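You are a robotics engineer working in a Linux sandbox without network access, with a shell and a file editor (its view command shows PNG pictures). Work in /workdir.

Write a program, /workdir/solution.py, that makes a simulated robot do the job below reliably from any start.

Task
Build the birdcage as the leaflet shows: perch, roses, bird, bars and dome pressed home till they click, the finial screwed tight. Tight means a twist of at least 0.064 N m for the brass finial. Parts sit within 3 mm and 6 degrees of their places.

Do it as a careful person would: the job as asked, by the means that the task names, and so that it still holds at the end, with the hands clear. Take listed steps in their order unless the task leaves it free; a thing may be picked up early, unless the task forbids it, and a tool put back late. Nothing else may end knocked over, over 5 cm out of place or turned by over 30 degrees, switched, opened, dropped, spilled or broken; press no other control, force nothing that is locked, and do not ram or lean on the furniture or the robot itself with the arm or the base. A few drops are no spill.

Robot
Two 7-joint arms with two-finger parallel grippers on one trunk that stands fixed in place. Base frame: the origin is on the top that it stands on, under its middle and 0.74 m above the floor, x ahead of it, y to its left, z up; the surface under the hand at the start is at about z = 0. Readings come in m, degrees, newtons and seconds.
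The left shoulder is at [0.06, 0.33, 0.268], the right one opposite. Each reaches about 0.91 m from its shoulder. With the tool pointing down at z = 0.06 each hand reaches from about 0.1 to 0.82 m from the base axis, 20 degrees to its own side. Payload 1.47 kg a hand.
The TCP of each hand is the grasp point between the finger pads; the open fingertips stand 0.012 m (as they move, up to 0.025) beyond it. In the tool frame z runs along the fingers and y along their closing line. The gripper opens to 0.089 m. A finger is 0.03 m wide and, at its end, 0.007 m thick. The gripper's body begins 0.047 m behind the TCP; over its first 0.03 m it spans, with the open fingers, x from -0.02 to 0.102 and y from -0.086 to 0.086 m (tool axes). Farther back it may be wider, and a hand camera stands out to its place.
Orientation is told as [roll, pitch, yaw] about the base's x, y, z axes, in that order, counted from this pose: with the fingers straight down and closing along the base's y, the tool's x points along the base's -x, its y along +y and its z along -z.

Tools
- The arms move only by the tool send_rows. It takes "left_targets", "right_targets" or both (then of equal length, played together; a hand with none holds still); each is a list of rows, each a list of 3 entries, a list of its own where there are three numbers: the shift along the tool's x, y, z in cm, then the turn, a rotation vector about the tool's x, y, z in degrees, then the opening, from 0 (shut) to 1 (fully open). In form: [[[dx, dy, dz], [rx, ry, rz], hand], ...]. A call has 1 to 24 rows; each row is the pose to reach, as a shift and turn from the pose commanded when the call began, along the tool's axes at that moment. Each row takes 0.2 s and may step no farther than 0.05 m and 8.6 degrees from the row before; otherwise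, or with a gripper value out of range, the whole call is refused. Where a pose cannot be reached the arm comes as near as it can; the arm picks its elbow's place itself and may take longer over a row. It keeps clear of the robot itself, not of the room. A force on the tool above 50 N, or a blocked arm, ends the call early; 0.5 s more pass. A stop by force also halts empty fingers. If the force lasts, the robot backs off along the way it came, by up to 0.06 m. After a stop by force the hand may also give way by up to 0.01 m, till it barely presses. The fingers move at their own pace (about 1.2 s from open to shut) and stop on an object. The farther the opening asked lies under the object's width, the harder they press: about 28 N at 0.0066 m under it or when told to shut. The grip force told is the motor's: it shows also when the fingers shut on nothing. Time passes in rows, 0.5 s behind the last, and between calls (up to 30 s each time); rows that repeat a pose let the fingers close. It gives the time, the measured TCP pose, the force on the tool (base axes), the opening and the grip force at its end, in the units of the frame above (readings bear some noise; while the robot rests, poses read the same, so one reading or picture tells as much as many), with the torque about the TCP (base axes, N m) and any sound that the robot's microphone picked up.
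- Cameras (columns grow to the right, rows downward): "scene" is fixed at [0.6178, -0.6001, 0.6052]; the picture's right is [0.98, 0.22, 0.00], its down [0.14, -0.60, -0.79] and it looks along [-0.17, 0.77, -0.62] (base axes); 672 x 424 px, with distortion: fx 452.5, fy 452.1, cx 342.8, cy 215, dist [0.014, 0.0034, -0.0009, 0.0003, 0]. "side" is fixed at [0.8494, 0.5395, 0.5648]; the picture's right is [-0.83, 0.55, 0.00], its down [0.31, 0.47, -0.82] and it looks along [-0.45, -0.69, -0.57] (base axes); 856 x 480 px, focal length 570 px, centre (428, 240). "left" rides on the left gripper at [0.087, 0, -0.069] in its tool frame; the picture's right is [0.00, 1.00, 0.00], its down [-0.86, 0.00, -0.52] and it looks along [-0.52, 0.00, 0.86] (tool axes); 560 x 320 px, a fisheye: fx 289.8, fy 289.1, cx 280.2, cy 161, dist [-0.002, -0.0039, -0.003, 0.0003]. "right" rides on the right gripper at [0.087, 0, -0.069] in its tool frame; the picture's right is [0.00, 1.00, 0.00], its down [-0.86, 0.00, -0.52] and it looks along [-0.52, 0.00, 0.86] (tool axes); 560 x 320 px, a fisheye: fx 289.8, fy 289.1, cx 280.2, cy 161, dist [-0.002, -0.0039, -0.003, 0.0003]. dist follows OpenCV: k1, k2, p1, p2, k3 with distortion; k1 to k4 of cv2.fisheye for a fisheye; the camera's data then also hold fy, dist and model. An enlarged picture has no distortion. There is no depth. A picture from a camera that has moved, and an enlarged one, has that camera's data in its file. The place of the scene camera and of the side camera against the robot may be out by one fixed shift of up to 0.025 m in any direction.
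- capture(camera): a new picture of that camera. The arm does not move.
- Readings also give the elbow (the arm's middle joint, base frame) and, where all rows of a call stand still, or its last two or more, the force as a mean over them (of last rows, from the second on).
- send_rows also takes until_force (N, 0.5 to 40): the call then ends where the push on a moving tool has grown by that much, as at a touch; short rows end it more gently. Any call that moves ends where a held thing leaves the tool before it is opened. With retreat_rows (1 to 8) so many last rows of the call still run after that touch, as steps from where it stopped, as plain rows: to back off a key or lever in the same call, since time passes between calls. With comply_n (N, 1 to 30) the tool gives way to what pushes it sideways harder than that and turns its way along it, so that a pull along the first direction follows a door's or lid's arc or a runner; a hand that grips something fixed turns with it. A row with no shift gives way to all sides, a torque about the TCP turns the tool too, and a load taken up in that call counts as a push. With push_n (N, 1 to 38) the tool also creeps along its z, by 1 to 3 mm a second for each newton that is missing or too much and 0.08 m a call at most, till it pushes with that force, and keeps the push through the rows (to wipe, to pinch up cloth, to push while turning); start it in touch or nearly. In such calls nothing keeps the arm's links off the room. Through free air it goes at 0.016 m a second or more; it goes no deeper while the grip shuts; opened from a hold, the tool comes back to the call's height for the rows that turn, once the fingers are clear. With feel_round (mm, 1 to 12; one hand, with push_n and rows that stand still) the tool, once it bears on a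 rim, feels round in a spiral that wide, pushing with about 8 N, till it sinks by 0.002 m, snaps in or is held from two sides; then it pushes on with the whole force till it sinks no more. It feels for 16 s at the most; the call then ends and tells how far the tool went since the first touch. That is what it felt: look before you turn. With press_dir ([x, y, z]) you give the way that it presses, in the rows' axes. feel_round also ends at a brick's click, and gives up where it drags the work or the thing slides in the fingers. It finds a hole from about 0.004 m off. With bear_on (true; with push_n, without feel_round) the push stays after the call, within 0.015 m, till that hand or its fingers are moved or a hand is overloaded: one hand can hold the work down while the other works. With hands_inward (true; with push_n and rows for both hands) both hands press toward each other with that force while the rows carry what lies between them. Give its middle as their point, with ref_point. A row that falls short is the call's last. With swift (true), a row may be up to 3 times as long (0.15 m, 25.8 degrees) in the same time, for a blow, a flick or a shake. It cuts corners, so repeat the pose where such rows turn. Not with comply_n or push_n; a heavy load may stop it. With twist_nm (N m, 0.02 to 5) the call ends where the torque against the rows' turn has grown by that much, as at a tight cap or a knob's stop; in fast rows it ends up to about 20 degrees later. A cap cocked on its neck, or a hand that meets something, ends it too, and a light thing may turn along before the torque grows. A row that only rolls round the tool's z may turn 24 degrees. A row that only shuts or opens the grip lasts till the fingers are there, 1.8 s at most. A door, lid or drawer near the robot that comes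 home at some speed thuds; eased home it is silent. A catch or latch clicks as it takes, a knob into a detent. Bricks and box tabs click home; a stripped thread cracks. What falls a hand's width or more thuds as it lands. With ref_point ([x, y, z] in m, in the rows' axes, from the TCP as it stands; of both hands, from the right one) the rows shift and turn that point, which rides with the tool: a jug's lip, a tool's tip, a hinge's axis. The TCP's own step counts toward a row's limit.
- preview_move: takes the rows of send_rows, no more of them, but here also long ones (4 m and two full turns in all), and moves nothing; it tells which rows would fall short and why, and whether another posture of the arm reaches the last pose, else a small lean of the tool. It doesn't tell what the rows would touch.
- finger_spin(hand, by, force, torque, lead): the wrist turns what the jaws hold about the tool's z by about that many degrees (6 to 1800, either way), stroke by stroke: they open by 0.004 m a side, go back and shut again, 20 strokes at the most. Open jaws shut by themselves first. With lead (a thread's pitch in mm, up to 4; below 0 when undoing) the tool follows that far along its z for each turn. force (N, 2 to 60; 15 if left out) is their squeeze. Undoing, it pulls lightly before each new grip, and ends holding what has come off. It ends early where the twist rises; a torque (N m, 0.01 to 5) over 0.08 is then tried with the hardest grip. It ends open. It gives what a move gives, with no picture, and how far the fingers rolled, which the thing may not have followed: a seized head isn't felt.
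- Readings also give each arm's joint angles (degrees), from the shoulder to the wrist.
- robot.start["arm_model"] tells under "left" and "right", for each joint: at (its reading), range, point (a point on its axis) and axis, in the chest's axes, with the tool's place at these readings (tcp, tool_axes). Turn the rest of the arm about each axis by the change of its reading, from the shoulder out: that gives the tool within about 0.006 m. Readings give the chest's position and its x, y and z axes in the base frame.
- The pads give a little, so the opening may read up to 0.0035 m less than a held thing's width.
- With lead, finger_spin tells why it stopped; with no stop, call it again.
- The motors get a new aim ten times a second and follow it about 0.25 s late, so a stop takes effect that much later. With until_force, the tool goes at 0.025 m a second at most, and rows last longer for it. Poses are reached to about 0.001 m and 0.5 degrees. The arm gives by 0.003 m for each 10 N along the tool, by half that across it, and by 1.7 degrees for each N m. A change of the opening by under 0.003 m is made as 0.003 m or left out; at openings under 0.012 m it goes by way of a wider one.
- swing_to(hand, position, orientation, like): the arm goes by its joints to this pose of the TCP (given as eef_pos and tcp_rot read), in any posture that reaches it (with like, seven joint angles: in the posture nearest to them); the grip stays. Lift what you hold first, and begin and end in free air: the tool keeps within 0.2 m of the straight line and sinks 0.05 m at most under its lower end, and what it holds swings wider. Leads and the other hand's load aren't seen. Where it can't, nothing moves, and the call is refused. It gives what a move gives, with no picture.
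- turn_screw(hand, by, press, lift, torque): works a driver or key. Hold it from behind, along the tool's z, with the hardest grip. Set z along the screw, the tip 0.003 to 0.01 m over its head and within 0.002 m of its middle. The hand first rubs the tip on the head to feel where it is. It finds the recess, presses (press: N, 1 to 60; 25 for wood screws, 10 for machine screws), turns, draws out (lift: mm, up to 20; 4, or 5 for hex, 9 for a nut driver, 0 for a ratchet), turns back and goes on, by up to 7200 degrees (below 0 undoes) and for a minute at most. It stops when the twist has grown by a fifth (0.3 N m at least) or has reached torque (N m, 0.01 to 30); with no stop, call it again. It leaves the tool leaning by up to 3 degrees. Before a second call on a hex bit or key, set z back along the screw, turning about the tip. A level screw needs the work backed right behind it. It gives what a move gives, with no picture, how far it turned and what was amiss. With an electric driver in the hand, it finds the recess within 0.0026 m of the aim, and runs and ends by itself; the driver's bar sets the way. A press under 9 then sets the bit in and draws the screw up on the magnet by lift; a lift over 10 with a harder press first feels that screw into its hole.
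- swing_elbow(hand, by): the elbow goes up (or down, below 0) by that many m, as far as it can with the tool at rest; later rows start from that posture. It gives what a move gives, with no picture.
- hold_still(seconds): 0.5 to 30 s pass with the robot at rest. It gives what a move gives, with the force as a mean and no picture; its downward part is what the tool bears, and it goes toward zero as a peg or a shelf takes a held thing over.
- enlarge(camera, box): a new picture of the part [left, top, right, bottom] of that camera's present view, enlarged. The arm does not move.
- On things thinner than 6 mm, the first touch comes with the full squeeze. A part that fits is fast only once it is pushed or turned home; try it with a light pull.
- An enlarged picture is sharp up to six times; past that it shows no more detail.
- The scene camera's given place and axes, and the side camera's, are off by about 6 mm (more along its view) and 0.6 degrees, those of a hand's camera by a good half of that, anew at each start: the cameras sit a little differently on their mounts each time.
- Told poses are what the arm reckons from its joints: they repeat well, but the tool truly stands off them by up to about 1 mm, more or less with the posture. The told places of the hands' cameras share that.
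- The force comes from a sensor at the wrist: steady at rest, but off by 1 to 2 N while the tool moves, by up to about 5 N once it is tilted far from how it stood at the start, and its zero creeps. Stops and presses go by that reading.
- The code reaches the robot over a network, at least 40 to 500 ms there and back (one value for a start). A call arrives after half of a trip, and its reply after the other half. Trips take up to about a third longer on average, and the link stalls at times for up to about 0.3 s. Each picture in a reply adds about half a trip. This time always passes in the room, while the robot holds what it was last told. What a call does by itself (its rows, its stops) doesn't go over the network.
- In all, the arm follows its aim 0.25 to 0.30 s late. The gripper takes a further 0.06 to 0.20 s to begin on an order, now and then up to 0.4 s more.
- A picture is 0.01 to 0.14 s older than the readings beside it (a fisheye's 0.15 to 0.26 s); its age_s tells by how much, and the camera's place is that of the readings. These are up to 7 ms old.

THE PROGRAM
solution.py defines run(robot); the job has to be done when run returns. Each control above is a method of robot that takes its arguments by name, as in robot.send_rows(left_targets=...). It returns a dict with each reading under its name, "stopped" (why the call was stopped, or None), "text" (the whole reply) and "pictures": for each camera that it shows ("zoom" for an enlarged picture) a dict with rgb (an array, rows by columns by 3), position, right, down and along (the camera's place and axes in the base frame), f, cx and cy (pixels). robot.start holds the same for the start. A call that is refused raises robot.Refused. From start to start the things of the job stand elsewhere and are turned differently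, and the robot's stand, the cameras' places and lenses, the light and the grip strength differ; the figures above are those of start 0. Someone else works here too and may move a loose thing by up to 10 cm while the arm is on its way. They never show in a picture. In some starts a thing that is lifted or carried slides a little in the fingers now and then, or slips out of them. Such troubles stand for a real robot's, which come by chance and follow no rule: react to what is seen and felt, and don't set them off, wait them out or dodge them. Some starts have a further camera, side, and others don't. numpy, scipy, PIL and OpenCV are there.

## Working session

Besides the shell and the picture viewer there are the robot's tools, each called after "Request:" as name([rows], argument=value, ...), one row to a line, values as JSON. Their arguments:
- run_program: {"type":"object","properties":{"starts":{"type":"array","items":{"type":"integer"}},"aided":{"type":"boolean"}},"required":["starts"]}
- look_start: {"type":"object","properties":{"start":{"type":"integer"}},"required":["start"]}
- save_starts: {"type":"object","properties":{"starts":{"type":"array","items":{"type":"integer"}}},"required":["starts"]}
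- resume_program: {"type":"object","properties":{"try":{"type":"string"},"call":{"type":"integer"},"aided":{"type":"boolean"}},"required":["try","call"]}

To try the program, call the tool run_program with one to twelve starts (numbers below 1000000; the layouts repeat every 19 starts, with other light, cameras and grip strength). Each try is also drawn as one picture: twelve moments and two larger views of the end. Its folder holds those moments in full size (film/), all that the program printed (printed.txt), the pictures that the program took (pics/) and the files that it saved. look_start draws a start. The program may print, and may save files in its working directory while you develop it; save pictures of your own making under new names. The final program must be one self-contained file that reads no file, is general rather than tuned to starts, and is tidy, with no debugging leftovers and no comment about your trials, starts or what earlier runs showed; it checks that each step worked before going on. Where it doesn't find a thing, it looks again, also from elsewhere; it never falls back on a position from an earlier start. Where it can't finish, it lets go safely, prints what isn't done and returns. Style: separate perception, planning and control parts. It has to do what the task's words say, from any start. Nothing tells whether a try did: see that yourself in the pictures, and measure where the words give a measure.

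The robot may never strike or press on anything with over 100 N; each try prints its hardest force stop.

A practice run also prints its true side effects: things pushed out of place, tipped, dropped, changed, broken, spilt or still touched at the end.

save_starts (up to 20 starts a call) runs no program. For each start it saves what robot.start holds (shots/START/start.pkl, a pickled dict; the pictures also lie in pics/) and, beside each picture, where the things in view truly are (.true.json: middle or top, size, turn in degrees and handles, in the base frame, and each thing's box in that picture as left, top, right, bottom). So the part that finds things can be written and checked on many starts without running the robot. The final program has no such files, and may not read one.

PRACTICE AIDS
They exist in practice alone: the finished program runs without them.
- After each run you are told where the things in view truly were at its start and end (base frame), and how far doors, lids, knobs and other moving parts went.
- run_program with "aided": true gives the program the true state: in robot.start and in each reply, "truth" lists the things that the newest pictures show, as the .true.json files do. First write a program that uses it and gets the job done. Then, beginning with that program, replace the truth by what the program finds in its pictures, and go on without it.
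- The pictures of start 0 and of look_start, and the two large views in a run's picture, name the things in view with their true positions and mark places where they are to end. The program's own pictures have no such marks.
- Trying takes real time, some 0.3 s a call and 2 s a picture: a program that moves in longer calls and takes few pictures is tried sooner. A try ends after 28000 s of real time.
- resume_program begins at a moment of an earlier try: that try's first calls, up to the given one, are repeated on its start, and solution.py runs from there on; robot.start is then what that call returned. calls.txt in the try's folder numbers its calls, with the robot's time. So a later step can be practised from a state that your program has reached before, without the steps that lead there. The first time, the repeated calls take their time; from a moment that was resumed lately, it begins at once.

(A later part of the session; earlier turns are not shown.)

```bash
cd /workdir; cat src/e_planning.py
```

```text
# ======================================================================================================
# Planning, part 1: the arms, the room they have, and the ways to hold each part
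# ======================================================================================================

NO_WAY = float('inf')
GOOD_ENOUGH = 0.25        # a search doesn't go on for a saving as small as this
STAND_OFF = 45 * MM       # a hand comes in straight along its fingers from this far
EASY_POSTURES = np.radians([(50, 0, -25, 100, 0, 75, 0), (80, 0, -55, 100, 0, 75, 0), (20, 0, 5, 100, 0, 75, 0)])
LINK_RADIUS = 0.05
REARMOST = -0.13          # the x behind which no link goes: the robot stands with its back to a wall


class Arm:
    """The kinematics of one arm; side is 1 for the left one and -1 for the right one."""

    def __init__(self, model, chest, side):
        self.side = side
        self.zero = np.radians(model['at'])
        self.low, self.high = np.radians(model['range']).T + np.radians([[6], [-6]])
        self.points, self.axes = carry(chest, model['point']), np.array(model['axis']) @ chest[:3, :3].T
        self.tool = chest @ pose(axes(model['tool_axes'][2], np.array(model['tool_axes'][0])), model['tcp'])
        self.shoulder = self.points[1]

    def forward(self, joints):
        """The tool's pose, and a point on each joint's axis and that axis."""
        rotation, shift, points, directions = np.eye(3), ORIGIN, np.zeros((7, 3)), np.zeros((7, 3))
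        for index, turned in enumerate(joints - self.zero):
            points[index], directions[index] = rotation @ self.points[index] + shift, rotation @ self.axes[index]
            rotation = rotation @ cv2.Rodrigues(self.axes[index] * turned)[0]
            shift = points[index] - rotation @ self.points[index]
        return pose(rotation, shift) @ self.tool, points, directions

    def solve(self, tool, joints, wrap=False):
        """Joint angles near the given ones that reach this pose, or None; with wrap the wrist may roll right round."""
        for _ in range(40):
            reached, points, directions = self.forward(joints)
            error = twist_to(reached, tool) * (1, 1, 1, 0.3, 0.3, 0.3)
            size = np.linalg.norm(error)
            if size < 0.3 * MM:
                return joints if self.low[6] <= joints[6] <= self.high[6] else None
            slopes = np.vstack([np.cross(directions, reached[:3, 3] - points).T, 0.3 * directions.T])
            joints = joints + slopes.T @ np.linalg.solve(slopes @ slopes.T + 1e-4 * np.eye(6), error * min(1, 0.15 / size))
            roll = (joints[6] + np.pi) % (2 * np.pi) - np.pi if wrap else joints[6]
            joints = np.r_[np.clip(joints, self.low, self.high)[:6], roll]
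        return None

    def rolled_towards(self, tool, joints):
        """These joint angles, with the last one set to bring the tool's x axis nearest to that of the pose."""
        wanted = self.forward(joints)[0][:3, :3].T @ tool[:3, 0]
        sense = np.sign(self.axes[6] @ self.tool[:3, 2])
        return np.r_[joints[:6], joints[6] + sense * np.radians(bearing(wanted))]

    def balls(self, joints):
        """The centres of balls that together make up the arm's links."""
        tool, points, directions = self.forward(joints)
        shoulder, wrist = points[1] - self.side * 0.085 * directions[1], points[5] + self.side * 0.045 * directions[5]
        corners = [shoulder, points[3], wrist, points[5], backed(tool, 0.2)[:3, 3]]
        return np.vstack([np.linspace(a, b, count) for a, b, count in zip(corners, corners[1:], (6, 6, 2, 3))])

    def strain(self, joints):
        room = np.minimum(joints - self.low, self.high - joints)
        return 0.3 * np.sum((joints - EASY_POSTURES[0]) ** 2 * (1, 1, 1, 1, 1, 1, 0.1)) + np.sum(np.maximum(0.3 - room, 0)) * 5


def box_gap(opening, points, most=0.03):
    """The least distance, up to most, between the gripper and points that are told in the tool's frame."""
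    points = np.column_stack([points[:, 0], np.abs(points[:, 1]), points[:, 2]])
    for low, high in np.delete(gripper_boxes(opening), np.s_[4:8], axis=0):
        near = points[(points[:, 2] > low[2] - most) & (points[:, 2] < high[2] + most) & (points[:, 1] < high[1] + most)]
        outside = np.maximum(np.maximum(low - near, near - high), 0)
        most = min(most, np.sqrt(np.einsum('ij,ij->i', outside, outside).min(initial=1)))
    return most


def crowding(gap, wanted=12 * MM):
    """The cost of passing this near to something."""
    return max(wanted / gap - 1, 0) if gap > wanted / 16 else NO_WAY


class Room:
    """What a hand has to keep clear of: the surfaces, the leaflet, the things and further points."""

    def __init__(self, scene, besides=(), further=()):
        self.scene = scene
        foot, low, high = scene.leaflet
        leaflet = block((0, low, 0), (0, high, LEAFLET_HEIGHT), 6 * MM)
        leaflet[:, 0] = foot - leaflet[:, 2] / LEAFLET_SLOPE
        clouds = [thing.cloud for thing in scene.things(*besides)]
        self.cloud = thinned(np.vstack([leaflet, *clouds, *further]), 2.5 * MM)
        self.tree = cKDTree(self.cloud)

    def height(self, points):
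        """How far the lowest of these points is above the table or the board."""
        return np.min(points[:, 2] - self.scene.surface(points[:, :2]))

    def floor_gap(self, tool, opening):
        return self.height(carry(tool, np.vstack(gripper_solids(opening))))

    def gripper_gap(self, tool, opening):
        local = carry(inverse(tool), self.cloud)
        return box_gap(opening, local[(local[:, 2] < 0.06) & (np.abs(local[:, 1]) < 0.12) & (np.abs(local[:, 0]) < 0.15)])

    def squeeze(self, tool, *openings):
        """The cost of the tightness in which a gripper comes in to a pose and works there with these openings."""
        if min(self.floor_gap(tool, opening) for opening in openings) < 1.2 * MM:
            return NO_WAY
        cost = crowding(self.gripper_gap(tool, max(openings)))
        for distance in (0.02, STAND_OFF) if cost < NO_WAY else ():
            cost = max(cost, crowding(self.gripper_gap(backed(tool, distance), max(openings))))
        return cost

    def gap(self, points, most=0.1):
        return min(self.tree.query(points, distance_upper_bound=most)[0].min(), most)

    def links_gap(self, arm, joints):
        balls = arm.balls(joints)
        return min(self.gap(balls), self.height(balls), balls[:, 0].min() - REARMOST) - LINK_RADIUS

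    def sight_cost(self, point, camera):
        """The cost of the things that stand in the way of looking at a point."""
        way = np.linspace(point, camera, 40)
        return 3 * max(0.0, 1 - self.gap(way[way[:, 2] > point[2] + 0.018]) / 0.012)


@dataclass(frozen=True, eq=False)
class Grasp:
    tool: np.ndarray      # the tool's pose in the frame of the part
    width: float
    cost: float
    fits: bool            # whether the part can be fitted when it is held so


def pinches(point, approach, closing, width, overlaps, offsets=(0,), cost=0.0, fits=False):
    """Grasps with the fingertips so many mm past a point and the fingers' middle so many mm beside it.

    The first overlap and the first offset are the best ones. The camera may be on either side.
    """
    approach = unit(approach)
    across = unit(np.cross(closing, approach))
    for (i, overlap), (j, offset), side in itertools.product(enumerate(overlaps), enumerate(offsets), (1, -1)):
        centre = (np.array(point) + overlap * approach + offset * across) * MM - fingertips(width * MM) * approach
        yield Grasp(pose(axes(approach, side * across), centre), width * MM, cost + 0.5 * i + 0.4 * j, fits)


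def leaning(point, width, overlaps, offsets, leans, cost=0.0):
    """Grasps across a part's z axis from its +x side, leaning by these angles towards its top."""
    return [grasp for lean in leans
            for grasp in pinches(point, turn(Y, -lean) @ -X, Y, width, overlaps, offsets, cost + abs(lean) / 40)]


def rolled(grasps, angles):
    return [replace(grasp, tool=pose(turn(Z, angle)) @ grasp.tool) for grasp in grasps for angle in angles]


TAIL = turn(Y, -32)
GRASPS = {
    perch: [*pinches((0, 0, 37), -Z, Y, 14, (14,), (0, 6), fits=True),
            *leaning((0, 0, 1.4), 18, (6, 3.5), (-6, 0, -11), (0, 20, -20)),
            *leaning((0, 0, -5), 8, (6, 4), (-12,), (0,), cost=2), *leaning((0, 0, 37), 14, (5, 3), (-11, -5, 3, 11), (0,), cost=3)],
    rose: [*pinches((0, 0, 6), -Z, Y, 31.7, (4,), (0, 4, 7, 10), fits=True),
           *pinches((0, 0, -6), Z, Y, 3.8, (4,), cost=1), *leaning((0, 0, -6), 3.8, (4,), (-12.5,), (0,), cost=2)],
    bird: [*pinches((3, 0, 14.5), -Z, Y, 22, (5.5,), (0, -6, 6), fits=True),
           *rolled(leaning((0, 0, -5), 3.8, (7, 4), (-12.3,), (0,)), range(0, 360, 15)),
           *(grasp for side in (1, -1) for lean in (0, 20, -20) for grasp in pinches(
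               (20, 0, 20) + 6 * TAIL[:, 0], TAIL @ turn(Z, lean) @ (side * Y), side * TAIL[:, 2], 4, (5,), (-12.5,), 3))],
    bar: [*pinches((0, 0, 96), -Z, Y, 12, (10,), fits=True),
          *leaning((0, 0, 48), 6, (3.5,), (0, -12, 12, -22), (0,))],
    ring: [*pinches((50.6, 0, 4.5), -Z, X, 19.8, (3.5,), fits=True)],
    dome: [*pinches((0, 0, 56), -Z, Y, 22, (5,), (0, 6), fits=True)],
    finial: [*pinches((0, 0, 7.5), -Z, Y, 24, (4.5, 3), fits=True),
             *leaning((0, 0, 7.5), 24, (4,), (0, 8, -8), range(-75, 76, 15))],
}


# ======================================================================================================
# Planning, part 2: choosing hands, grasps, places and routes
# ======================================================================================================

@dataclass
class Pick:
    hand: 'Hand'
    grasp: Grasp
    tool: np.ndarray
    opening: float        # of the fingers while they come in


def cheapest(options, *further):
    """The least cost among (cost, option) pairs and its option, or None. Further costs are added as they are needed."""
    queue = [(cost, index, 0, option) for index, (cost, option) in enumerate(options) if cost < NO_WAY]
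    heapq.heapify(queue)
    while queue:
        cost, index, done, option = heapq.heappop(queue)
        if done == len(further):
            return cost + done * GOOD_ENOUGH, option
        cost += further[done](option) - GOOD_ENOUGH
        if cost < NO_WAY:
            heapq.heappush(queue, (cost, index, done + 1, option))
    return NO_WAY, None


def tilt_cost(tool):
    return (angle_between(tool[:3, 2], -Z) / 30) ** 2


def camera_aimed(hand, point, distance, along, fingers):
    """The tool pose at which a hand's camera looks along a direction at a point, with the fingers to one side."""
    down = axes(along, fingers)[:, 0]
    return pose(axes(along, np.cross(down, along)), point - distance * unit(along)) @ inverse(hand.eye)


@functools.lru_cache(maxsize=None)
def meeting_spots(side):
    """Costs and poses for a handover: z points from the giver to the taker, x halfway between their fingers."""
    return [(5 * height + (abs(yaw) + abs(lean)) / 60, pose(turn(Z, yaw) @ turn(Y, lean) @ axes(-side * Y, -Z), (0.46, 0, height)))
            for height, yaw, lean in itertools.product((0.1, 0.17, 0.28), (0, 30, -30), (0, -25))]


class Planner:
    def __init__(self, scene, hands):
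        self.scene, self.hands = scene, hands

    def other(self, hand):
        return self.hands[self.hands[0] is hand]

    def room_for(self, hand, besides=()):
        """The room that a hand has, with the other one where it now is."""
        other = self.other(hand)
        links = other.arm.balls(other.joints)[6:, None] + ellipsoid(ORIGIN, LINK_RADIUS, count=60)
        further = [links.reshape(-1, 3), carry(other.pose, np.vstack(gripper_solids(other.opening)))]
        if other.load:
            further.append(carry(other.pose, other.load.cloud))
        return Room(self.scene, besides, further)

    def posture(self, hand, tool, room):
        """The cost of reaching a pose and the joint angles for it."""
        best = NO_WAY, None
        for easy in EASY_POSTURES:
            joints = hand.arm.solve(tool, hand.arm.rolled_towards(tool, easy), wrap=True)
            if joints is not None:
                cramp = crowding(room.links_gap(hand.arm, joints), 15 * MM)
                best = min(best, (hand.arm.strain(joints) + cramp, joints), key=lambda pair: pair[0])
                if cramp == 0:
                    break
        return best

    def stance(self, hand, tool, room, watched=None):
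        """The cost of the posture in which a hand comes in to a pose, with a point in sight."""
        strain, joints = self.posture(hand, backed(tool, STAND_OFF), room)
        if joints is None or hand.arm.solve(tool, joints) is None:
            return NO_WAY
        return strain + (0 if watched is None else room.sight_cost(watched, (backed(tool, STAND_OFF) @ hand.eye)[:3, 3]))

    def viewpoint(self, hand, thing, unlike=None):
        """A pose from which a hand's camera sees a thing well, from another side than from the pose unlike."""
        room, point = Room(self.scene, [thing]), thing.middle
        options = [(2 * rise + (0 if unlike is None else 3 * max(0, heading(yaw) @ -unlike[:3, 0] - 0.2)),
                    fingers_down((*point[:2], thing.cloud[:, 2].max() + rise), yaw))
                   for rise in (0.11, 0.16, 0.23) for yaw in range(0, 360, 30)]
        return cheapest(options, lambda tool: room.sight_cost(point, (tool @ hand.eye)[:3, 3]),
                        lambda tool: crowding(room.gripper_gap(tool, hand.opening), 0.03),
                        lambda tool: self.posture(hand, tool, room)[0])[1]

    def seating(self, hand, kind, grip, goal, opening):
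        """The cost of fitting a part that has the pose grip in a hand, and the tool's pose for it."""
        room, tools = Room(self.scene, [plinth]), [place @ inverse(grip) for place in kind.alike(goal)]
        return cheapest([(tilt_cost(tool), tool) for tool in tools], lambda tool: room.squeeze(tool, opening),
                        lambda tool: self.stance(hand, tool, room, goal[:3, 3]))

    def picking(self, thing, sequel):
        """The least cost of picking a thing up and going on from there, and the Pick for it."""
        room, options = Room(self.scene, [thing]), []
        for place, grasp in itertools.product(thing.kind.alike(thing.place), GRASPS[thing.kind]):
            tool = place @ grasp.tool
            if tool[2, 2] < -0.3:
                cost = grasp.cost + tilt_cost(tool) + 8 * tool[2, 1] ** 2 + (0 if grasp.fits else 12)
                options += [(cost + extra + max(0, -8 * hand.arm.side * tool[1, 3]),
                             Pick(hand, grasp, tool, round(grasp.width + 2 * slack * MM, 4)))
                            for hand in self.hands for slack, extra in ((6, 0), (4, 0.5), (2.5, 1.5))]
        return cheapest(options, lambda pick: room.squeeze(pick.tool, pick.grasp.width, pick.opening),
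                        lambda pick: self.stance(pick.hand, pick.tool, room, thing.middle),
                        lambda pick: sequel(pick.hand, pick.grasp))

    def sequel(self, kind, goal):
        """A function that tells the cost of getting a part to its goal once a hand holds it by a grasp."""
        @functools.lru_cache(maxsize=None)
        def cost_of(hand, grasp):
            grip = inverse(grasp.tool)
            if grasp.fits:
                return self.seating(hand, kind, grip, goal, grasp.width + 6 * MM)[0]
            cost = self.handover(hand, kind, grip, grasp.width)[0] / 3
            return cost if cost < NO_WAY else 20 + self.setting_down(hand, kind, grip, grasp.width)[0]

        return cost_of

    def choosing(self, kind, sequel):
        """Of the loose things of a kind, the one that is easiest to take, and the Pick for it if there is one."""
        picks = [(*self.picking(thing, sequel), thing) for thing in self.scene.of_kind(kind)]
        _, pick, thing = min(picks, key=lambda option: min(option[0], 99) - 5 * option[2].score, default=(NO_WAY, None, None))
        return thing, pick

    def still_good(self, pick, tool, thing):
        """Whether a Pick can be made with the tool at this pose in place of the planned one."""
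        return (np.linalg.norm(twist_to(pick.tool, tool) / spread(6, 6)) < 1
                and Room(self.scene, [thing]).squeeze(tool, pick.grasp.width, pick.opening) < NO_WAY)

    def sighting(self, hand, tool):
        """Two poses from which a hand's camera sees the cage from different sides, the last being the given one."""
        room = Room(self.scene)
        pivot = pose(position=carry(tool, hand.load.place[:3, 3]))
        options = [(abs(abs(roll) - 90) / 30 + 30 * lift, shifted(pivot, lift * Z) @ pose(turn(Z, roll)) @ inverse(pivot) @ tool)
                   for roll in (90, -90, 60, -60, 120, -120) for lift in (0, 0.03, 0.07)]
        _, other = cheapest(options, lambda post: crowding(self.gap_at(hand, post, room), 0.02) + self.posture(hand, post, room)[0])
        return [other, tool]

    def handover(self, giver, kind, grip, opening):
        """The cost of handing a part over, and the giver's pose for it and the other hand's Pick."""
        taker, room, options = self.other(giver), Room(self.scene), []
        giver_cloud = np.vstack(gripper_solids(opening))
        for place, grasp in itertools.product(kind.alike(grip, 45), [grasp for grasp in GRASPS[kind] if grasp.fits]):
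            local, spread_to = place @ grasp.tool, round(grasp.width + 12 * MM, 4)
            cramp = crowding(box_gap(spread_to, carry(inverse(local), giver_cloud), 6 * MM), 6 * MM)
            if cramp < NO_WAY:
                meeting = inverse(pose(axes(Z - local[:3, 2], Z + local[:3, 2] + X / 100), place[:3, 3]))
                for cost, spot in meeting_spots(giver.arm.side):
                    options.append((grasp.cost + cramp + cost, (spot @ meeting, Pick(taker, grasp, spot @ meeting @ local, spread_to))))
        return cheapest(options, lambda option: crowding(room.gap(carry(option[0] @ grip, kind.shape.cloud)), 0.03),
                        lambda option: room.squeeze(option[0], opening + 12 * MM) + room.squeeze(option[1].tool, option[1].opening),
                        lambda option: self.stance(giver, option[0], room) + self.stance(taker, option[1].tool, room))

    def free_spots(self, room, count=3):
        """The places on the board that lie farthest from everything."""
        spots = cells_of(TABLE)[::5, ::5].reshape(-1, 2)
        spots = spots[(self.scene.beyond_board(spots) < -0.04) & (np.abs(spots[:, 1]) < 0.3)]
        free = room.tree.query(np.insert(spots, 2, 0.03, axis=1))[0] + 0.1 * spots[:, 0]
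        for _ in range(count):
            spot = spots[np.argmax(free)]
            free[np.linalg.norm(spots - spot, axis=1) < 0.08] = 0
            yield np.r_[spot, BOARD_HEIGHT]

    def setting_down(self, hand, kind, grip, opening, besides=()):
        """The cost of setting a part down in a free spot, as nearly upright as may be, and its pose there."""
        room, options = Room(self.scene, besides), []
        for spot, (up, lift) in itertools.product(self.free_spots(room), kind.rests):
            rest = resting(kind, up, 0)
            for place in kind.alike(rest) if lift == 0 else ():
                for yaw in range(0, 360, 30) if (place @ inverse(grip))[2, 2] < -0.3 and abs(up[2]) < 1 else (0,):
                    there = pose(turn(Z, yaw), spot) @ place
                    options.append((angle_between(up, Z) / 5 + tilt_cost(there @ inverse(grip)), there))
        return cheapest(options, lambda place: room.squeeze(place @ inverse(grip), opening, opening + 8 * MM),
                        lambda place: self.stance(hand, place @ inverse(grip), room))

    def gauging(self, hand):
        """Three poses in which a hand shows the foot of its load to the other one's camera, and that hand's pose."""
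        room, watcher, side = Room(self.scene), self.other(hand), hand.arm.side
        foot = carry(hand.load.place, -hand.load.kind.peg / 2 * Z)
        options = []
        for x, y, height, yaw in itertools.product((0.47, 0.52, 0.42), (0, 0.08, -0.08), (0.09, 0.15, 0.24, 0.3), (0, 20, -20)):
            point, lean = np.array([x, y, height]), turn(Z, yaw) @ turn(X, -25 * side)
            shown = [pose(lean @ turn(Z, side * roll) @ FINGERS_DOWN, point) @ pose(position=-foot[2] * Z) for roll in (40, 140, 240)]
            options.append((4 * height + 3 * abs(y) + abs(yaw) / 60,
                            (point, shown, camera_aimed(watcher, point, 0.2, lean @ (side * Y), Z))))

        def view_cost(option):
            point, along = option[0], (option[2] @ watcher.eye)[:3, 2]
            behind = np.linspace(point - 0.2 * along, point + along * (point[2] - BOARD_HEIGHT) / -along[2], 50)
            return min(crowding(room.gap(behind), 0.025), 2) + crowding(room.gap(point[None]), 0.04)

        def poses(option):
            return [(watcher, option[2])] + [(hand, tool) for tool in option[1]]

        return cheapest(options, view_cost,
                        lambda option: sum(crowding(room.gripper_gap(tool, who.opening), 0.025) for who, tool in poses(option)),
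                        lambda option: sum(self.posture(who, tool, room)[0] for who, tool in poses(option)) / 2)[1]

    def gap_at(self, hand, tool, room):
        """The least gap round a hand and its load at a pose."""
        gaps = [room.gripper_gap(tool, hand.opening), room.floor_gap(tool, hand.opening)]
        if hand.load:
            cloud = carry(tool, hand.load.cloud)
            gaps += [room.gap(cloud, 0.03), room.height(cloud)]
        return min(gaps)

    def passable(self, hand, start, end, room):
        """Whether the arm, the gripper and the load keep clear of everything on a swing between two postures.

        The tool may go as even turns of the joints take it, in a straight line, or anywhere between the two.
        """
        count = int(np.abs((end - start) * (3, 3, 3, 3, 2, 2, 1)).max() / 0.1) + 2
        first, last = (hand.arm.forward(joints)[0][:3, 3] for joints in (start, end))
        for joints, straight in zip(np.linspace(start, end, count), np.linspace(first, last, count)):
            tool = hand.arm.forward(joints)[0]
            aside = straight - tool[:3, 3]
            shifts = np.linspace(ORIGIN, aside, int(np.linalg.norm(aside) / 0.02 + 1.8))
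            margin = 15 * MM + 0.1 * min(np.linalg.norm(straight - first), np.linalg.norm(straight - last), 0.1)
            if room.links_gap(hand.arm, joints) < MM or any(self.gap_at(hand, shifted(tool, shift), room) < margin
                                                            for shift in shifts):
                return False
        return True

    def lifts(self, hand, tool, room):
        """The heights above a pose to and from which a hand can go straight."""
        least = min(self.gap_at(hand, tool, room), 8 * MM) - MM
        free = itertools.takewhile(lambda lift: self.gap_at(hand, shifted(tool, lift * Z), room) > least,
                                   np.arange(17) * 15 * MM)
        return list(free)[::3]

    def routes(self, hand, tool):
        """Ways to a pose, shortest first: a pose straight above the hand, one above the aim, and a posture for that."""
        room, here = self.room_for(hand), hand.aim
        starts = {rise: hand.arm.solve(shifted(here, rise * Z), hand.joints) for rise in self.lifts(hand, here, room)}
        ends = {drop: self.posture(hand, shifted(tool, drop * Z), room)[1] for drop in self.lifts(hand, tool, room)}
        for rise, drop in sorted(itertools.product(starts, ends), key=sum):
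            start, end = starts[rise], ends[drop]
            if start is not None and end is not None and self.passable(hand, start, end, room):
                yield shifted(here, rise * Z), shifted(tool, drop * Z), end
```

```bash
cd /workdir; cat src/f_control.py
```

```text
# ======================================================================================================
# Control: moving, feeling and looking with one hand
# ======================================================================================================

NOMINAL_EYE = pose(axes((-0.517, 0, 0.856), Y), (0.087, 0, -0.068))


class Mishap(Exception):
    """A step didn't work out."""


class Loss(Mishap):
    """A part has left the fingers."""


class BadGrip(Mishap):
    """A part is of no use the way it sits in the fingers."""


class Link:
    """The robot, its latest readings and what it has heard."""

    def __init__(self, robot):
        self.robot, self.readings, self.clicks = robot, robot.start, 0

    def call(self, name, **arguments):
        try:
            reply = getattr(self.robot, name)(**arguments)
        except self.robot.Refused as refusal:
            raise Mishap(f'{name} was refused: {refusal}') from refusal
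        if 'left_eef_pos' in reply:
            self.readings = reply
        self.clicks += any(line.startswith('heard') and ('snap' in line or 'click' in line)
                           for line in reply['text'].splitlines())
        return reply


class Hand:
    def __init__(self, link, name):
        self.link, self.name = link, name
        start = link.robot.start
        chest = pose(np.array(start['chest axes']).T, start['chest position'])
        self.arm = Arm(start['arm_model'][name], chest, 1 if name == 'left' else -1)
        self.aim = self.pose          # the pose last commanded, which the rows count from
        self.asked = self.opening     # the opening last commanded
        self.eye = NOMINAL_EYE        # the camera's pose in the tool's frame
        self.calibrated = False
        self.lens = self.cast = None
        self.load = None              # the thing in the fingers, with its place told in the tool's frame
        self.held_by = None           # the grasp that holds it
        self.idle_force = np.zeros(3)

    def reading(self, name):
        return self.link.readings[f'{self.name}_{name}']

    @property
    def pose(self):
        turned = Rotation.from_euler('xyz', self.reading('tcp_rot'), degrees=True).as_matrix()
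        return pose(turned @ FINGERS_DOWN, self.reading('eef_pos'))

    @property
    def joints(self):
        return np.radians(self.reading('joint angles'))

    @property
    def opening(self):
        return round(max(self.reading('grip_width'), 0), 3)

    @property
    def push(self):
        """The force on the tool beyond that in free air."""
        return self.reading('ft_force') - self.idle_force

    def holds(self):
        return self.reading('grip_width') > self.asked + 1.2 * MM

    def check_load(self):
        if self.load and not self.holds():
            lost, self.load = self.load, None
            raise Loss(f'the {lost.kind.name} slipped out of the fingers')

    def send(self, poses, **options):
        rows = []
        for target in poses:
            twist = twist_to(np.eye(4), inverse(self.aim) @ target)
            rows.append([(100 * twist[:3]).tolist(), np.degrees(twist[3:]).tolist(), min(float(self.asked / FULL_OPENING), 1)])
        return self.link.call('send_rows', **{f'{self.name}_targets': rows}, **options)

    def move(self, target, step=0.025, guard=None, rest=0):
        """Goes straight to a pose. With a guard force it stops at a touch, and tells whether it did."""
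        twist = twist_to(self.aim, target)
        if np.abs(twist).max() < 1e-6 and not rest:
            return False
        count = int(max(np.linalg.norm(twist[:3]) / step, np.degrees(np.linalg.norm(twist[3:])) / 6)) + 1
        poses = [between(self.aim, target, (index + 1) / count) for index in range(count)] + [target] * rest
        for first in range(0, len(poses), 24):
            rows = poses[first:first + 24]
            stopped = self.send(rows, **({'until_force': guard} if guard else {}))['stopped']
            if stopped:
                way = rows[-1][:3, 3] - self.aim[:3, 3]
                share = (self.pose[:3, 3] - self.aim[:3, 3]) @ way / (way @ way + 1e-12)
                self.aim = between(self.aim, rows[-1], share) if guard else self.pose
                self.check_load()
                if not guard:
                    raise Mishap(f'the {self.name} hand was stopped: {stopped}')
                return True
            self.aim = rows[-1]
        self.check_load()
        return False

    def shift(self, shift, **options):
        return self.move(shifted(self.aim, shift), **options)

    def swing(self, tool, joints):
        """Goes to a pose by the joints, and tells whether the robot took the order."""
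        if np.abs(twist_to(self.aim, tool)).max() < 1e-6:
            return True
        angles = Rotation.from_matrix(tool[:3, :3] @ FINGERS_DOWN).as_euler('xyz', degrees=True)
        try:
            stopped = self.link.call('swing_to', hand=self.name, position=tool[:3, 3].tolist(),
                                     orientation=angles.tolist(), like=np.degrees(joints).tolist())['stopped']
        except Mishap as refusal:
            note('refused', refusal)
            return False
        self.aim = self.pose if stopped else tool
        self.check_load()
        if stopped:
            raise Mishap(f'the {self.name} arm was stopped: {stopped}')
        return True

    def tare(self):
        self.idle_force = np.array(self.reading('ft_force'))

    def grip(self, opening):
        self.asked = float(np.clip(opening, 0, FULL_OPENING))
        self.send([self.aim])

    def grasp(self, kind, grasp, tool):
        """Makes a grasp that was planned with the tool at this pose; a light one on a rose's paper petals."""
        opening = self.asked
        for asked in np.arange(29, 19, -3.1) * MM if kind is rose and grasp.fits else (0,):
            self.grip(asked)
            note('grasp', asked, self.reading('grip_width'), self.reading('gripper_force'), self.push)
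            if self.reading('gripper_force') > 6:
                break
        if not self.holds() or abs(self.opening - grasp.width) > 3.5 * MM:
            self.grip(opening)
            raise Mishap(f'the fingers did not close on the {kind.name}')
        planned = inverse(self.pose) @ tool
        centred = shifted(planned, -carry(planned, fingertips(grasp.width) * Z)[1] * Y)
        self.load, self.held_by = Thing(kind, centred @ inverse(grasp.tool)), grasp

    def let_go(self, slack=5 * MM):
        self.load = None
        self.grip(self.opening + 2 * slack)

    def press(self, most_force, lowest):
        """Pushes straight down, step by step, till a click, a force or a height. Tells whether it clicked."""
        line, clicks = self.pose, self.link.clicks
        inward = unit((self.arm.shoulder - line[:3, 3]) * (1, 1, 0))
        for _ in range(45):
            if self.link.clicks > clicks or self.push[2] > most_force or self.pose[2, 3] < lowest:
                break
            # Under load the arm yields away from its shoulder; each step makes up for that.
            step = 0.6 * twist_to(self.pose, line)
            step[:3] += 0.15 * MM * self.push + 0.5 * MM * inward * (self.push[2] > 2)
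            step[2] = -MM
            self.move(twisted(self.aim, step, self.aim[:3, 3]), rest=1)
            note('press', self.push, twist_to(line, self.pose) * np.r_[[1000] * 3, [57.3] * 3])
        self.move(self.pose, step=2 * MM)
        return self.link.clicks > clicks

    def view(self, reply):
        data = next(iter(reply['pictures'].values()))
        if self.cast is None:
            self.cast = board_hue(data['rgb'], USUAL_BOARD_HUE)
        picture = Picture(data, board_hue(data['rgb'], self.cast))
        view = View(picture, self.pose @ self.eye, np.zeros(picture.size[::-1], np.uint8))
        return view.behind(gripper_solids(self.opening)[:8], self.pose, 0.5 * MM)

    def look(self):
        """The whole picture of this hand's camera, taken once the arms are at rest."""
        self.link.call('hold_still', seconds=0.5)
        view = self.view(self.link.call('capture', camera=self.name))
        self.lens = view.picture
        return view

    def enlarge(self, centre, half):
        half = np.clip(half, self.lens.size[0] / 12, self.lens.size[1] / 2 - 1)
        centre = np.clip(centre, half, self.lens.size - half)
        return self.view(self.link.call('enlarge', camera=self.name, box=np.r_[centre - half, centre + half].tolist()))

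    def look_at(self, point, size):
        """An enlarged picture of what lies round a point, taken once the arms are at rest."""
        self.link.call('hold_still', seconds=0.5)
        local = carry(inverse(self.pose @ self.eye), point)
        return self.enlarge(self.lens.project(local[None])[0], self.lens.focal[0] * size / 2 / np.linalg.norm(local))
```

```bash
cd /workdir; cat src/g_job.py; cat dev/wrap.py; cat build.py
```

```text
# ======================================================================================================
# The job
# ======================================================================================================

STEPS = [(kind, pose(turn(Z, 90 if kind is bird else 0), np.array(seat) * MM)) for kind, seats in (
    (perch, [ORIGIN]), (rose, ROSE_HOLES), (bird, [41 * Z]), (bar, BAR_HOLES), (ring, [100 * Z]), (dome, [109 * Z]),
    (finial, [171 * Z])) for seat in seats]
PECKS = [ORIGIN] * 2 + [radius * MM * heading(angle) for radius in (0.6, 1.3) for angle in (0, 180, 60, 240, 120, 300)]
ATTEMPTS = 5
TOUCH = 3.0               # N
HOVER = 25 * MM


class Builder:
    def __init__(self, robot):
        self.link = Link(robot)
        self.hands = [Hand(self.link, name) for name in ('left', 'right')]
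        self.scene = Scene()
        self.plan = Planner(self.scene, self.hands)

    def holder(self):
        return next((hand for hand in self.hands if hand.load), None)

    # Getting about

    def travel(self, hand, tool):
        if tool is None:
            raise Mishap(f'the {hand.name} hand has no room')
        for above, beyond, joints in itertools.islice(self.plan.routes(hand, tool), 4):
            note('route', hand.name, above[:3, 3], beyond[:3, 3], tool[:3, 3], np.degrees(joints).round())
            hand.move(above)
            if hand.swing(beyond, joints):
                hand.move(tool)
                return
        raise Mishap(f'the {hand.name} hand has no way to its aim')

    def park(self, hand):
        side = hand.arm.side
        rest = fingers_down((0.42, self.scene.board[0][1, 3] + 0.42 * side, 0.3), 120 * side)
        if np.linalg.norm(hand.pose[:3, 3] - rest[:3, 3]) > 0.03:
            self.travel(hand, rest)

    def work_with(self, hand, tool):
        self.park(self.plan.other(hand))
        self.travel(hand, tool)

    # Looking

    def scan(self):
        """For each hand, wide and enlarged views of its half of the table from straight above."""
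        views = {hand: [] for hand in self.hands}
        for hand, y in itertools.product(self.hands, (0.4, 0.22, 0.07)):
            if not hand.load and hand.asked < FULL_OPENING:
                hand.grip(FULL_OPENING)
            self.work_with(hand, camera_aimed(hand, np.array([0.43, hand.arm.side * y, 0]), 0.37, -Z, hand.arm.side * Y))
            views[hand].append(hand.look())
            views[hand] += [hand.enlarge(hand.lens.size * (column, 0.45), hand.lens.size[0] / 6) for column in (0.37, 0.63)]
        return views

    def calibrate(self, hand):
        """Finds how a hand's camera sits on it, from three views of the plinth between which only the wrist rolls."""
        centre, views = np.r_[self.scene.plinth.place[:2, 3], PLINTH_TOP], []
        self.work_with(hand, fingers_down(centre + 0.22 * Z, 40 * hand.arm.side))
        hand.shift(-0.078 * Z)
        for yaw in (40, 140, 240):
            self.travel(hand, fingers_down(centre + 0.142 * Z, yaw * hand.arm.side))
            views.append(hand.look_at(centre, 0.14))
        hand.shift(0.078 * Z)
        result = fit(HOLES, pose(axes(Z, self.scene.plinth.place[:3, 0]), centre), views,
                     spread((5, 5, 0.05), (0.2, 0.2, 3)), 12 * MM, camera_leeway=spread(4, 0.5))
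        views = [replace(view, camera=view.camera @ result.camera_error) for view in views]
        self.scene.plinth.place = self.scene.cage_turned(result.place, views, 45)
        note('calibrate', hand.name, result.score, result.place[:3, 3], twist_to(np.eye(4), result.camera_error) / spread(1, 1),
             views=views, shape=HOLES, place=self.scene.plinth.place)
        if result.score < 0.7:
            raise Mishap('the plinth is not where it was seen')
        hand.eye, hand.calibrated = hand.eye @ result.camera_error, True
        return result.camera_error

    def survey(self):
        views = self.scan()
        everything = sum(views.values(), [])
        self.scene.read_fixtures(everything)
        if not self.scene.read_plinth(everything):
            raise Mishap('the plinth is not to be seen')
        for hand in reversed(self.hands):
            if not hand.calibrated:
                error = self.calibrate(hand)
                for view in views[hand]:
                    view.camera = view.camera @ error
        self.scene.read_fixtures(everything)
        placed = [thing.kind for thing in self.scene.built + [hand.load for hand in self.hands if hand.load]]
        self.scene.read_things(everything, {kind: kind.count - placed.count(kind) for kind, _ in STEPS})
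        self.scene.known = True
        note('survey', scene=self.scene, views=everything)

    def inspect(self, hand, thing, views):
        """Adds the hand's view of a loose thing to the views, and sets the thing's place by them."""
        views.append(hand.look_at(thing.middle, 2 * thing.kind.shape.radius + 0.035))
        self.scene.known = self.scene.refit(thing, views) if len(views) > 1 else self.scene.find_again(thing, views[0])
        note('inspect', thing.kind.name, self.scene.known, thing.score, thing.middle, thing.place[:3, 2],
             views=views, shape=thing.kind.shape, place=thing.place)
        if not self.scene.known:
            raise Mishap(f'the {thing.kind.name} is not where it was seen')

    def gauge(self, hand):
        """Measures how the load sits in the fingers, from three sides with the other hand's camera."""
        load, watcher, views = hand.load, self.plan.other(hand), []
        if load.kind in (ring, dome):
            views = [hand.look_at(carry(hand.pose, load.middle), 0.15).relative_to(hand.pose)]
            result = fit(load.kind.shape, load.place, views, spread(3, 4), 6 * MM)
        else:
            self.park(watcher)
            watcher.grip(FULL_OPENING)
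            point, shown, watching = self.plan.gauging(hand)
            self.work_with(hand, shown[0])
            self.travel(watcher, watching)
            for tool in shown:
                self.travel(hand, tool)
                view = watcher.look_at(carry(hand.pose, load.middle), 2 * load.kind.shape.radius + 0.02)
                views.append(view.behind(gripper_solids(hand.opening), hand.pose).relative_to(hand.pose))
            result = fit_held(load, views)
        note('gauge', load.kind.name, result.score, twist_to(load.place, result.place) / spread(1, 1),
             twist_to(np.eye(4), result.camera_error) / spread(1, 1),
             views=views, shape=load.kind.shape, place=result.place, error=result.camera_error)
        if result.score < 0.4:
            raise BadGrip(f'the {load.kind.name} is not to be made out in the fingers')
        load.place = result.place

    def sight(self, hand, tool):
        """Looks at the cage from two sides above a pose of the tool, and tells that pose anew by what it sees."""
        before, views, load, host = self.scene.plinth.place, [], hand.load, HOSTS[hand.load.kind]
        for post in self.plan.sighting(hand, shifted(tool, (load.kind.peg + HOVER) * Z)):
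            self.work_with(hand, post)
            view = hand.look_at(carry(before, host.middle), 0.15)
            views.append(view.behind(load.kind.shape.solids, hand.pose @ load.place))
        self.scene.known = self.scene.refit_cage(views, host)
        if not self.scene.known:
            raise Mishap('the cage is not where it was seen')
        return self.scene.plinth.place @ inverse(before) @ tool

    # Taking parts

    def reach(self, hand, tool):
        """Comes in along the fingers, stopping at a touch."""
        hand.move(backed(tool, (tool[:3, 3] - hand.aim[:3, 3]) @ tool[:3, 2]))
        if hand.move(backed(tool, 6 * MM), step=4 * MM, guard=5) or hand.move(tool, step=1.5 * MM, guard=4):
            short = (tool[:3, 3] - hand.pose[:3, 3]) @ tool[:3, 2]
            note('reach touched', short / MM, hand.push)
            if short > 2.5 * MM:
                raise Mishap(f'the {hand.name} hand met something on its way in')
            hand.move(backed(tool, short + MM))

    def pick_up(self, kind, goal):
        sequel = self.plan.sequel(kind, goal)
        thing, pick = self.plan.choosing(kind, sequel)
        if thing is None:
            self.scene.known = False
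            raise Mishap(f'no {kind.name} is to be seen')
        hand, views = pick.hand if pick else self.hands[int(thing.middle[1] < 0)], []
        hand.grip(FULL_OPENING)
        for _ in range(1 if pick and kind is not rose else 2):
            self.work_with(hand, self.plan.viewpoint(hand, thing, unlike=pick.tool if pick and not views else hand.pose))
            self.inspect(hand, thing, views)
        for _ in range(3):
            pick, planned = self.plan.picking(thing, sequel)[1], thing.place
            if pick is None:
                break
            hand = pick.hand
            note('pick', hand.name, GRASPS[kind].index(pick.grasp), pick.grasp.fits, pick.tool[:3, 3], pick.tool[:3, 2], pick.opening)
            hand.grip(pick.opening)
            self.work_with(hand, backed(pick.tool, STAND_OFF))
            self.inspect(hand, thing, views)
            tool = thing.place @ inverse(planned) @ pick.tool
            if self.plan.still_good(pick, tool, thing):
                self.reach(hand, tool)
                hand.grasp(kind, pick.grasp, tool)
                self.scene.loose.remove(thing)
                hand.move(backed(hand.aim, STAND_OFF), step=0.01)
                return hand
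        thing.score = 0
        raise Mishap(f'there is no room to take the {kind.name}')

    def hand_over(self, giver, tool, pick):
        taker, kind = pick.hand, giver.load.kind
        taker.grip(pick.opening)
        self.work_with(giver, tool)
        self.travel(taker, backed(pick.tool, STAND_OFF))
        planned, views = giver.pose @ giver.load.place, []
        for hand, other in ((giver, taker), (taker, giver)):
            view = hand.look_at(carry(planned, kind.shape.middle), 2 * kind.shape.radius + 0.025)
            views.append(view.behind(gripper_solids(other.opening), other.pose))
        result = fit(kind.shape, planned, views, spread(3, 8), 8 * MM)
        note('handover', result.score, twist_to(planned, result.place) / spread(1, 1), views=views, shape=kind.shape,
             place=result.place)
        if result.score < 0.3:
            raise BadGrip(f'the {kind.name} is not to be made out in the fingers')
        tool = result.place @ inverse(planned) @ pick.tool
        self.reach(taker, tool)
        taker.grasp(kind, pick.grasp, tool)
        giver.let_go()
        giver.move(backed(giver.aim, STAND_OFF + 0.02), step=0.01)
        return taker

    def set_down(self, hand, place):
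        thing, tool = Thing(hand.load.kind, place), place @ inverse(hand.load.place)
        self.work_with(hand, shifted(tool, 0.03 * Z))
        hand.move(shifted(tool, -3 * MM * Z), step=1.5 * MM, guard=TOUCH)
        hand.let_go(4 * MM)
        self.scene.loose.append(thing)
        hand.move(backed(hand.aim, STAND_OFF), step=0.01)

    def take(self, kind, goal):
        """Tells the hand that ends up holding a part of this kind in a way in which it can be fitted."""
        for _ in range(4):
            hand = self.holder() or self.pick_up(kind, goal)
            if not hand.held_by.fits:
                _, meeting = self.plan.handover(hand, kind, hand.load.place, hand.opening)
                hand = self.hand_over(hand, *meeting) if meeting else hand
            if hand.held_by.fits:
                return hand
            _, place = self.plan.setting_down(hand, kind, hand.load.place, hand.opening)
            if place is None:
                break
            self.set_down(hand, place)
        raise Mishap(f'the {kind.name} cannot be turned upright')

    # Fitting parts

    def enter(self, hand, tool):
        """Lowers the load half way into its seat, trying the spots round about if it lands on the rim."""
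        peg = hand.load.kind.peg
        foot = carry(hand.load.place, -peg * Z)
        for peck in PECKS:
            hand.move(shifted(tool, peck + (peg + 3 * MM) * Z), step=8 * MM, rest=1)
            hand.tare()
            hand.move(shifted(tool, peck + (peg - 6.5 * MM) * Z), step=MM, guard=7)
            depth = peg + tool[2, 3] - hand.pose[2, 3]
            note('peck', peck / MM, depth / MM, hand.push, (carry(hand.pose, foot) - carry(tool, foot)) / MM)
            if depth > (-9 if hand.load.kind is finial else 4.5 * MM):
                return
            hand.shift(4 * MM * Z)
        hand.shift(HOVER * Z)
        raise Mishap(f'the {hand.load.kind.name} did not find its seat')

    def screw(self, hand):
        for _ in range(4):
            reply = self.link.call('finger_spin', hand=hand.name, by=1800, lead=1, torque=0.1)
            note('spun', hand.pose[:3, 3], hand.reading('ft_torque'), hand.push)
            hand.aim, hand.asked = hand.pose, hand.opening
            if reply['stopped']:
                break

    def fit_part(self, kind, seat):
        hand = self.take(kind, self.scene.plinth.place @ seat)
        self.gauge(hand)
        _, tool = self.plan.seating(hand, kind, hand.load.place, self.scene.plinth.place @ seat, hand.opening + 6 * MM)
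        if tool is None:
            raise BadGrip(f'there is no room to fit the {kind.name}')
        tool = self.sight(hand, tool)
        note('ready', builder=self)
        self.enter(hand, tool)
        if kind is finial:
            self.screw(hand)
        else:
            clicked = hand.press(8 if kind is ring else 30, tool[2, 3] - 5 * MM)
            note('pressed', clicked, (hand.pose[:3, 3] - tool[:3, 3]) / MM)
            if not clicked and kind is not ring:
                hand.move(shifted(tool, (kind.peg + HOVER) * Z), step=3 * MM)
                raise Mishap(f'the {kind.name} did not click')
        hand.let_go(3 * MM)
        self.scene.built.append(Thing(kind, seat))
        hand.move(backed(hand.aim, STAND_OFF), step=0.01)

    # The job as a whole

    def draw_back(self):
        for hand in self.hands:
            if self.plan.gap_at(hand, hand.pose, self.plan.room_for(hand)) < 0.02:
                hand.aim = hand.pose
                hand.move(backed(hand.pose, STAND_OFF), step=5 * MM, guard=8)

    def put_down(self, hand):
        """Lowers the load over a free spot, whichever way it sits in the fingers, and lets go of it there."""
        self.scene.known = False
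        spot = next(self.plan.free_spots(Room(self.scene)))
        self.work_with(hand, fingers_down(spot + 0.25 * Z, 130 * hand.arm.side))
        hand.move(shifted(hand.aim, spot + (fingertips(hand.opening) + 3 * MM) * Z - hand.aim[:3, 3]), step=4 * MM, guard=TOUCH)
        hand.let_go()
        hand.shift(0.12 * Z, step=0.01)

    def attempt(self, action, *arguments):
        """Tells whether an action worked, and prints what went wrong if it didn't."""
        try:
            action(*arguments)
        except Mishap as mishap:
            print(f'{mishap}.'.capitalize())
            self.scene.known &= not isinstance(mishap, Loss)
            if action != self.draw_back:
                self.attempt(self.draw_back)
            if isinstance(mishap, BadGrip):
                self.attempt(self.put_down, self.holder())
            return False
        return True

    def next_step(self):
        note('step', len(self.scene.built), builder=self)
        if not self.scene.known:
            self.survey()
            note('step', len(self.scene.built), 'surveyed', builder=self)
        self.fit_part(*STEPS[len(self.scene.built)])

    def build(self):
        failures = 0
        while len(self.scene.built) < len(STEPS) and failures < ATTEMPTS:
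            failures = 0 if self.attempt(self.next_step) else failures + 1
        if self.holder():
            self.attempt(self.put_down, self.holder())
        for hand in self.hands:
            self.attempt(self.park, hand)
        left = [kind.name for kind, _ in STEPS[len(self.scene.built):]]
        print(f'Not fitted: {", ".join(left)}.' if left else 'The birdcage is built.')


def run(robot):
    Builder(robot).build()


# ---------------------------------------------------------------- development wrapper
import base64, pickle, time, traceback, os
np.set_printoptions(precision=4, suppress=True, linewidth=200)
KINDS = {k.name: k for k in (plinth, ring, dome, bird, rose, finial, perch, bar, stand)}
_D = dict(calls=0, t=0.0, log=None, n=0, rec=[], truth={}, pics=0)


class _Stop(Exception):
    pass


def _thing(t): return t and (t.kind.name, t.place, t.score)
def _unthing(t): return t and Thing(KINDS[t[0]], t[1], t[2])


def to_state(b):
    s = b.scene
    sc = {k: v for k, v in vars(s).items() if k not in ('loose', 'plinth', 'built')}
    hands = []
    for h in b.hands:
        d = {k: v for k, v in vars(h).items() if k not in ('link', 'arm', 'lens', 'load', 'held_by')}
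        lens = h.lens and {k: getattr(h.lens, k) for k in ('size', 'focal', 'centre', 'fisheye')}
        hands.append((d, lens, _thing(h.load), h.load and vars(h.held_by)))
    return dict(scene=sc, loose=[_thing(t) for t in s.loose], plinth=_thing(s.plinth), built=[_thing(t) for t in s.built],
                hands=hands, start={k: v for k, v in _D['start'].items() if k not in ('pictures', 'truth')},
                readings={k: v for k, v in b.link.readings.items() if k not in ('pictures', 'truth')}, call=_D['calls'])


def from_state(b, st):
    s = b.scene
    vars(s).update(st['scene'])
    s.loose, s.plinth, s.built = [_unthing(t) for t in st['loose']], _unthing(st['plinth']), [_unthing(t) for t in st['built']]
    for h, (d, lens, load, held) in zip(b.hands, st['hands']):
        vars(h).update(d)
        if lens:
            h.lens = Picture.__new__(Picture); vars(h.lens).update(lens)
        h.load, h.held_by = _unthing(load), held and Grasp(**held)
    b.link.readings = st['readings']


def _overlay(view, items, error=None):
    v = view if error is None else replace(view, camera=view.camera @ error)
    im = (255 * (v.picture.rgb[:, :, ::-1] / 255.) ** 0.7).astype(np.uint8).copy()
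    im[v.hidden > 0] = im[v.hidden > 0] // 2 + np.uint8([60, 0, 0])
    for sh, pl in items:
        if v.picture.contains(v.project(carry(pl, sh.cloud))).any():
            for u in joined(outline(sh, pl, v))[1][::2]:
                cv2.circle(im, tuple(np.round(u * 16).astype(int)), 8, (0, 255, 0), -1, cv2.LINE_AA, 4)
    return im


def _packed(v):
    p = v.picture
    return dict(index=p.index, camera=v.camera, hidden=np.packbits(v.hidden > 0), shape=v.hidden.shape, cast=p.cast, data=p.data)


_picture_init = Picture.__init__


def _picture(self, data, cast):
    _picture_init(self, data, cast)
    self.rgb, self.index, self.cast = data['rgb'], data.get('index'), cast
    self.data = {k: v for k, v in data.items() if k != 'rgb'}


Picture.__init__ = _picture


def note(*a, views=None, shape=None, place=None, error=None, scene=None, builder=None, **extra):
    if _D['log'] is None:
        return
    tag = ''
    if views is not None:
        _D['n'] += 1
        tag = f" [{_D['n']:03d}]"
        items = [(t.kind.shape, t.place) for t in scene.things()] if scene else [(shape, place)]
        ims = [_overlay(v, items, error) for v in (views[::3] if scene else views[-4:])]
        top = max(im.shape[0] for im in ims)
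        ims = [cv2.copyMakeBorder(im, 0, top - im.shape[0], 0, 0, cv2.BORDER_CONSTANT) for im in ims]
        cv2.imwrite(f"n{_D['n']:03d}_{a[0]}.jpg", np.vstack([np.hstack(ims[:3]), np.hstack(ims[3:])]) if len(ims) == 6 else np.hstack(ims))
        pickle.dump(dict(views=[_packed(v) for v in views], place=place, error=error, text=a, truth=dict(_D['truth']),
                         state=to_state(_D['builder'])), open(f"n{_D['n']:03d}.pkl", 'wb'))
    text = ' '.join(f'{x:.4g}' if isinstance(x, float) else str(np.round(x, 2) if isinstance(x, np.ndarray) and np.abs(x).max() > 1.01 else x) for x in a)
    print(f"{_D['calls']:4d} {_D['t']:6.1f} {time.process_time():5.0f} {text}{tag}", file=_D['log'], flush=True)
    if scene:
        for t in scene.things():
            print('       ', t.kind.name, f'{t.score:.2f}', (t.middle / MM).round(1), t.place[:3, 2].round(2), file=_D['log'], flush=True)
    if builder:
        pickle.dump(to_state(builder), open(f"state_{_D['calls']:04d}.pkl", 'wb'))
        if len(builder.scene.built) >= STOP_AT and builder.scene.known:
            raise _Stop


class _Robot:
    def __init__(self, robot, start):
        self._robot, self.start, self.Refused = robot, start, robot.Refused

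    def __getattr__(self, name):
        def call(**k):
            _D['calls'] += 1
            r = getattr(self._robot, name)(**k)
            _D['t'] = r.get('time_s', _D['t'])
            for p in r.get('pictures', {}).values():
                _D['pics'] += 1
                p['index'] = _D['pics']
                cv2.imwrite(f"p{_D['pics']:03d}.png", p['rgb'][:, :, ::-1])
            if r.get('truth'):
                _D['truth'] = {i: t for i, t in enumerate(r['truth'])}
            heard = [l for l in r['text'].splitlines() if l.startswith('heard')]
            if heard or r.get('stopped') or name == 'finger_spin':
                note('   ', name, r.get('stopped'), heard, r['text'] if name == 'finger_spin' else '')
            return r
        return call


_print = print


def print(*a, **k):
    _print(*a, **k)
    if 'file' not in k:
        note('PRINT', *a)


def run(robot):
    _D['log'] = open('log.txt', 'w')
    state = RESUME and pickle.loads(base64.b64decode(RESUME))
    _D['start'] = state['start'] if state else robot.start
    _D['calls'] = state['call'] if state else 0
    b = _D['builder'] = Builder(_Robot(robot, _D['start']))
    if state:
        from_state(b, state)
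    try:
        if 'experiment' in globals():
            experiment(b)
        else:
            b.build()
    except _Stop:
        pass
    except Exception:
        print(traceback.format_exc()[-1500:])
    print('built', len(b.scene.built), 'time', round(_D['t']), 'cpu', round(time.process_time()))
"""build.py final | dev [stop=N] [resume=path] [exp=file]"""
import sys,glob,ast,base64
src=''.join(open(f).read() for f in sorted(glob.glob('/workdir/src/*.py')))
opt=dict(a.split('=') for a in sys.argv[2:])
if sys.argv[1]=='final':
    drop=set()
    for n in ast.walk(ast.parse(src)):
        if isinstance(n,ast.Expr) and isinstance(n.value,ast.Call) and getattr(n.value.func,'id','')=='note': drop|=set(range(n.lineno,n.end_lineno+1))
    src=''.join(l for i,l in enumerate(src.splitlines(True),1) if i not in drop)
else:
    res=base64.b64encode(open(opt['resume'],'rb').read()).decode() if 'resume' in opt else None
    src+=f"\n\nSTOP_AT={opt.get('stop',99)}\nRESUME={res!r}\n"+open('/workdir/dev/wrap.py').read()
    if 'exp' in opt: src+='\n'+open(opt['exp']).read()
compile(src,'solution.py','exec')
open('/workdir/solution.py','w').write(src)
print(len(src.splitlines()),'lines')
```

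```bash
cd /workdir; python3 build.py dev; cat L; ls dev
```

```text
2008 lines
#!/bin/bash
# L run [from-call] [to-call] : log without routes and survey lists
awk -v a=${2:-0} -v b=${3:-99999} '$1+0>=a && $1+0<=b && $0 !~ /^        / && $4!="route" && $0 !~ /changed by as much/' /workdir/runs/$1/log.txt | tr -s ' ' | cut -c1-${W:-170}
collect.py
collect2.py
e1.py
ed.py
eyes.pkl
lib.py
off.py
refine.py
t1.py
t10.py
t11.py
t12.py
t13.py
t14.py
t15.py
t16.py
t17.py
t18.py
t19.py
t2.py
t3.py
t4.py
t5.py
t6.py
t7.py
t8.py
t9.py
wrap.py
```

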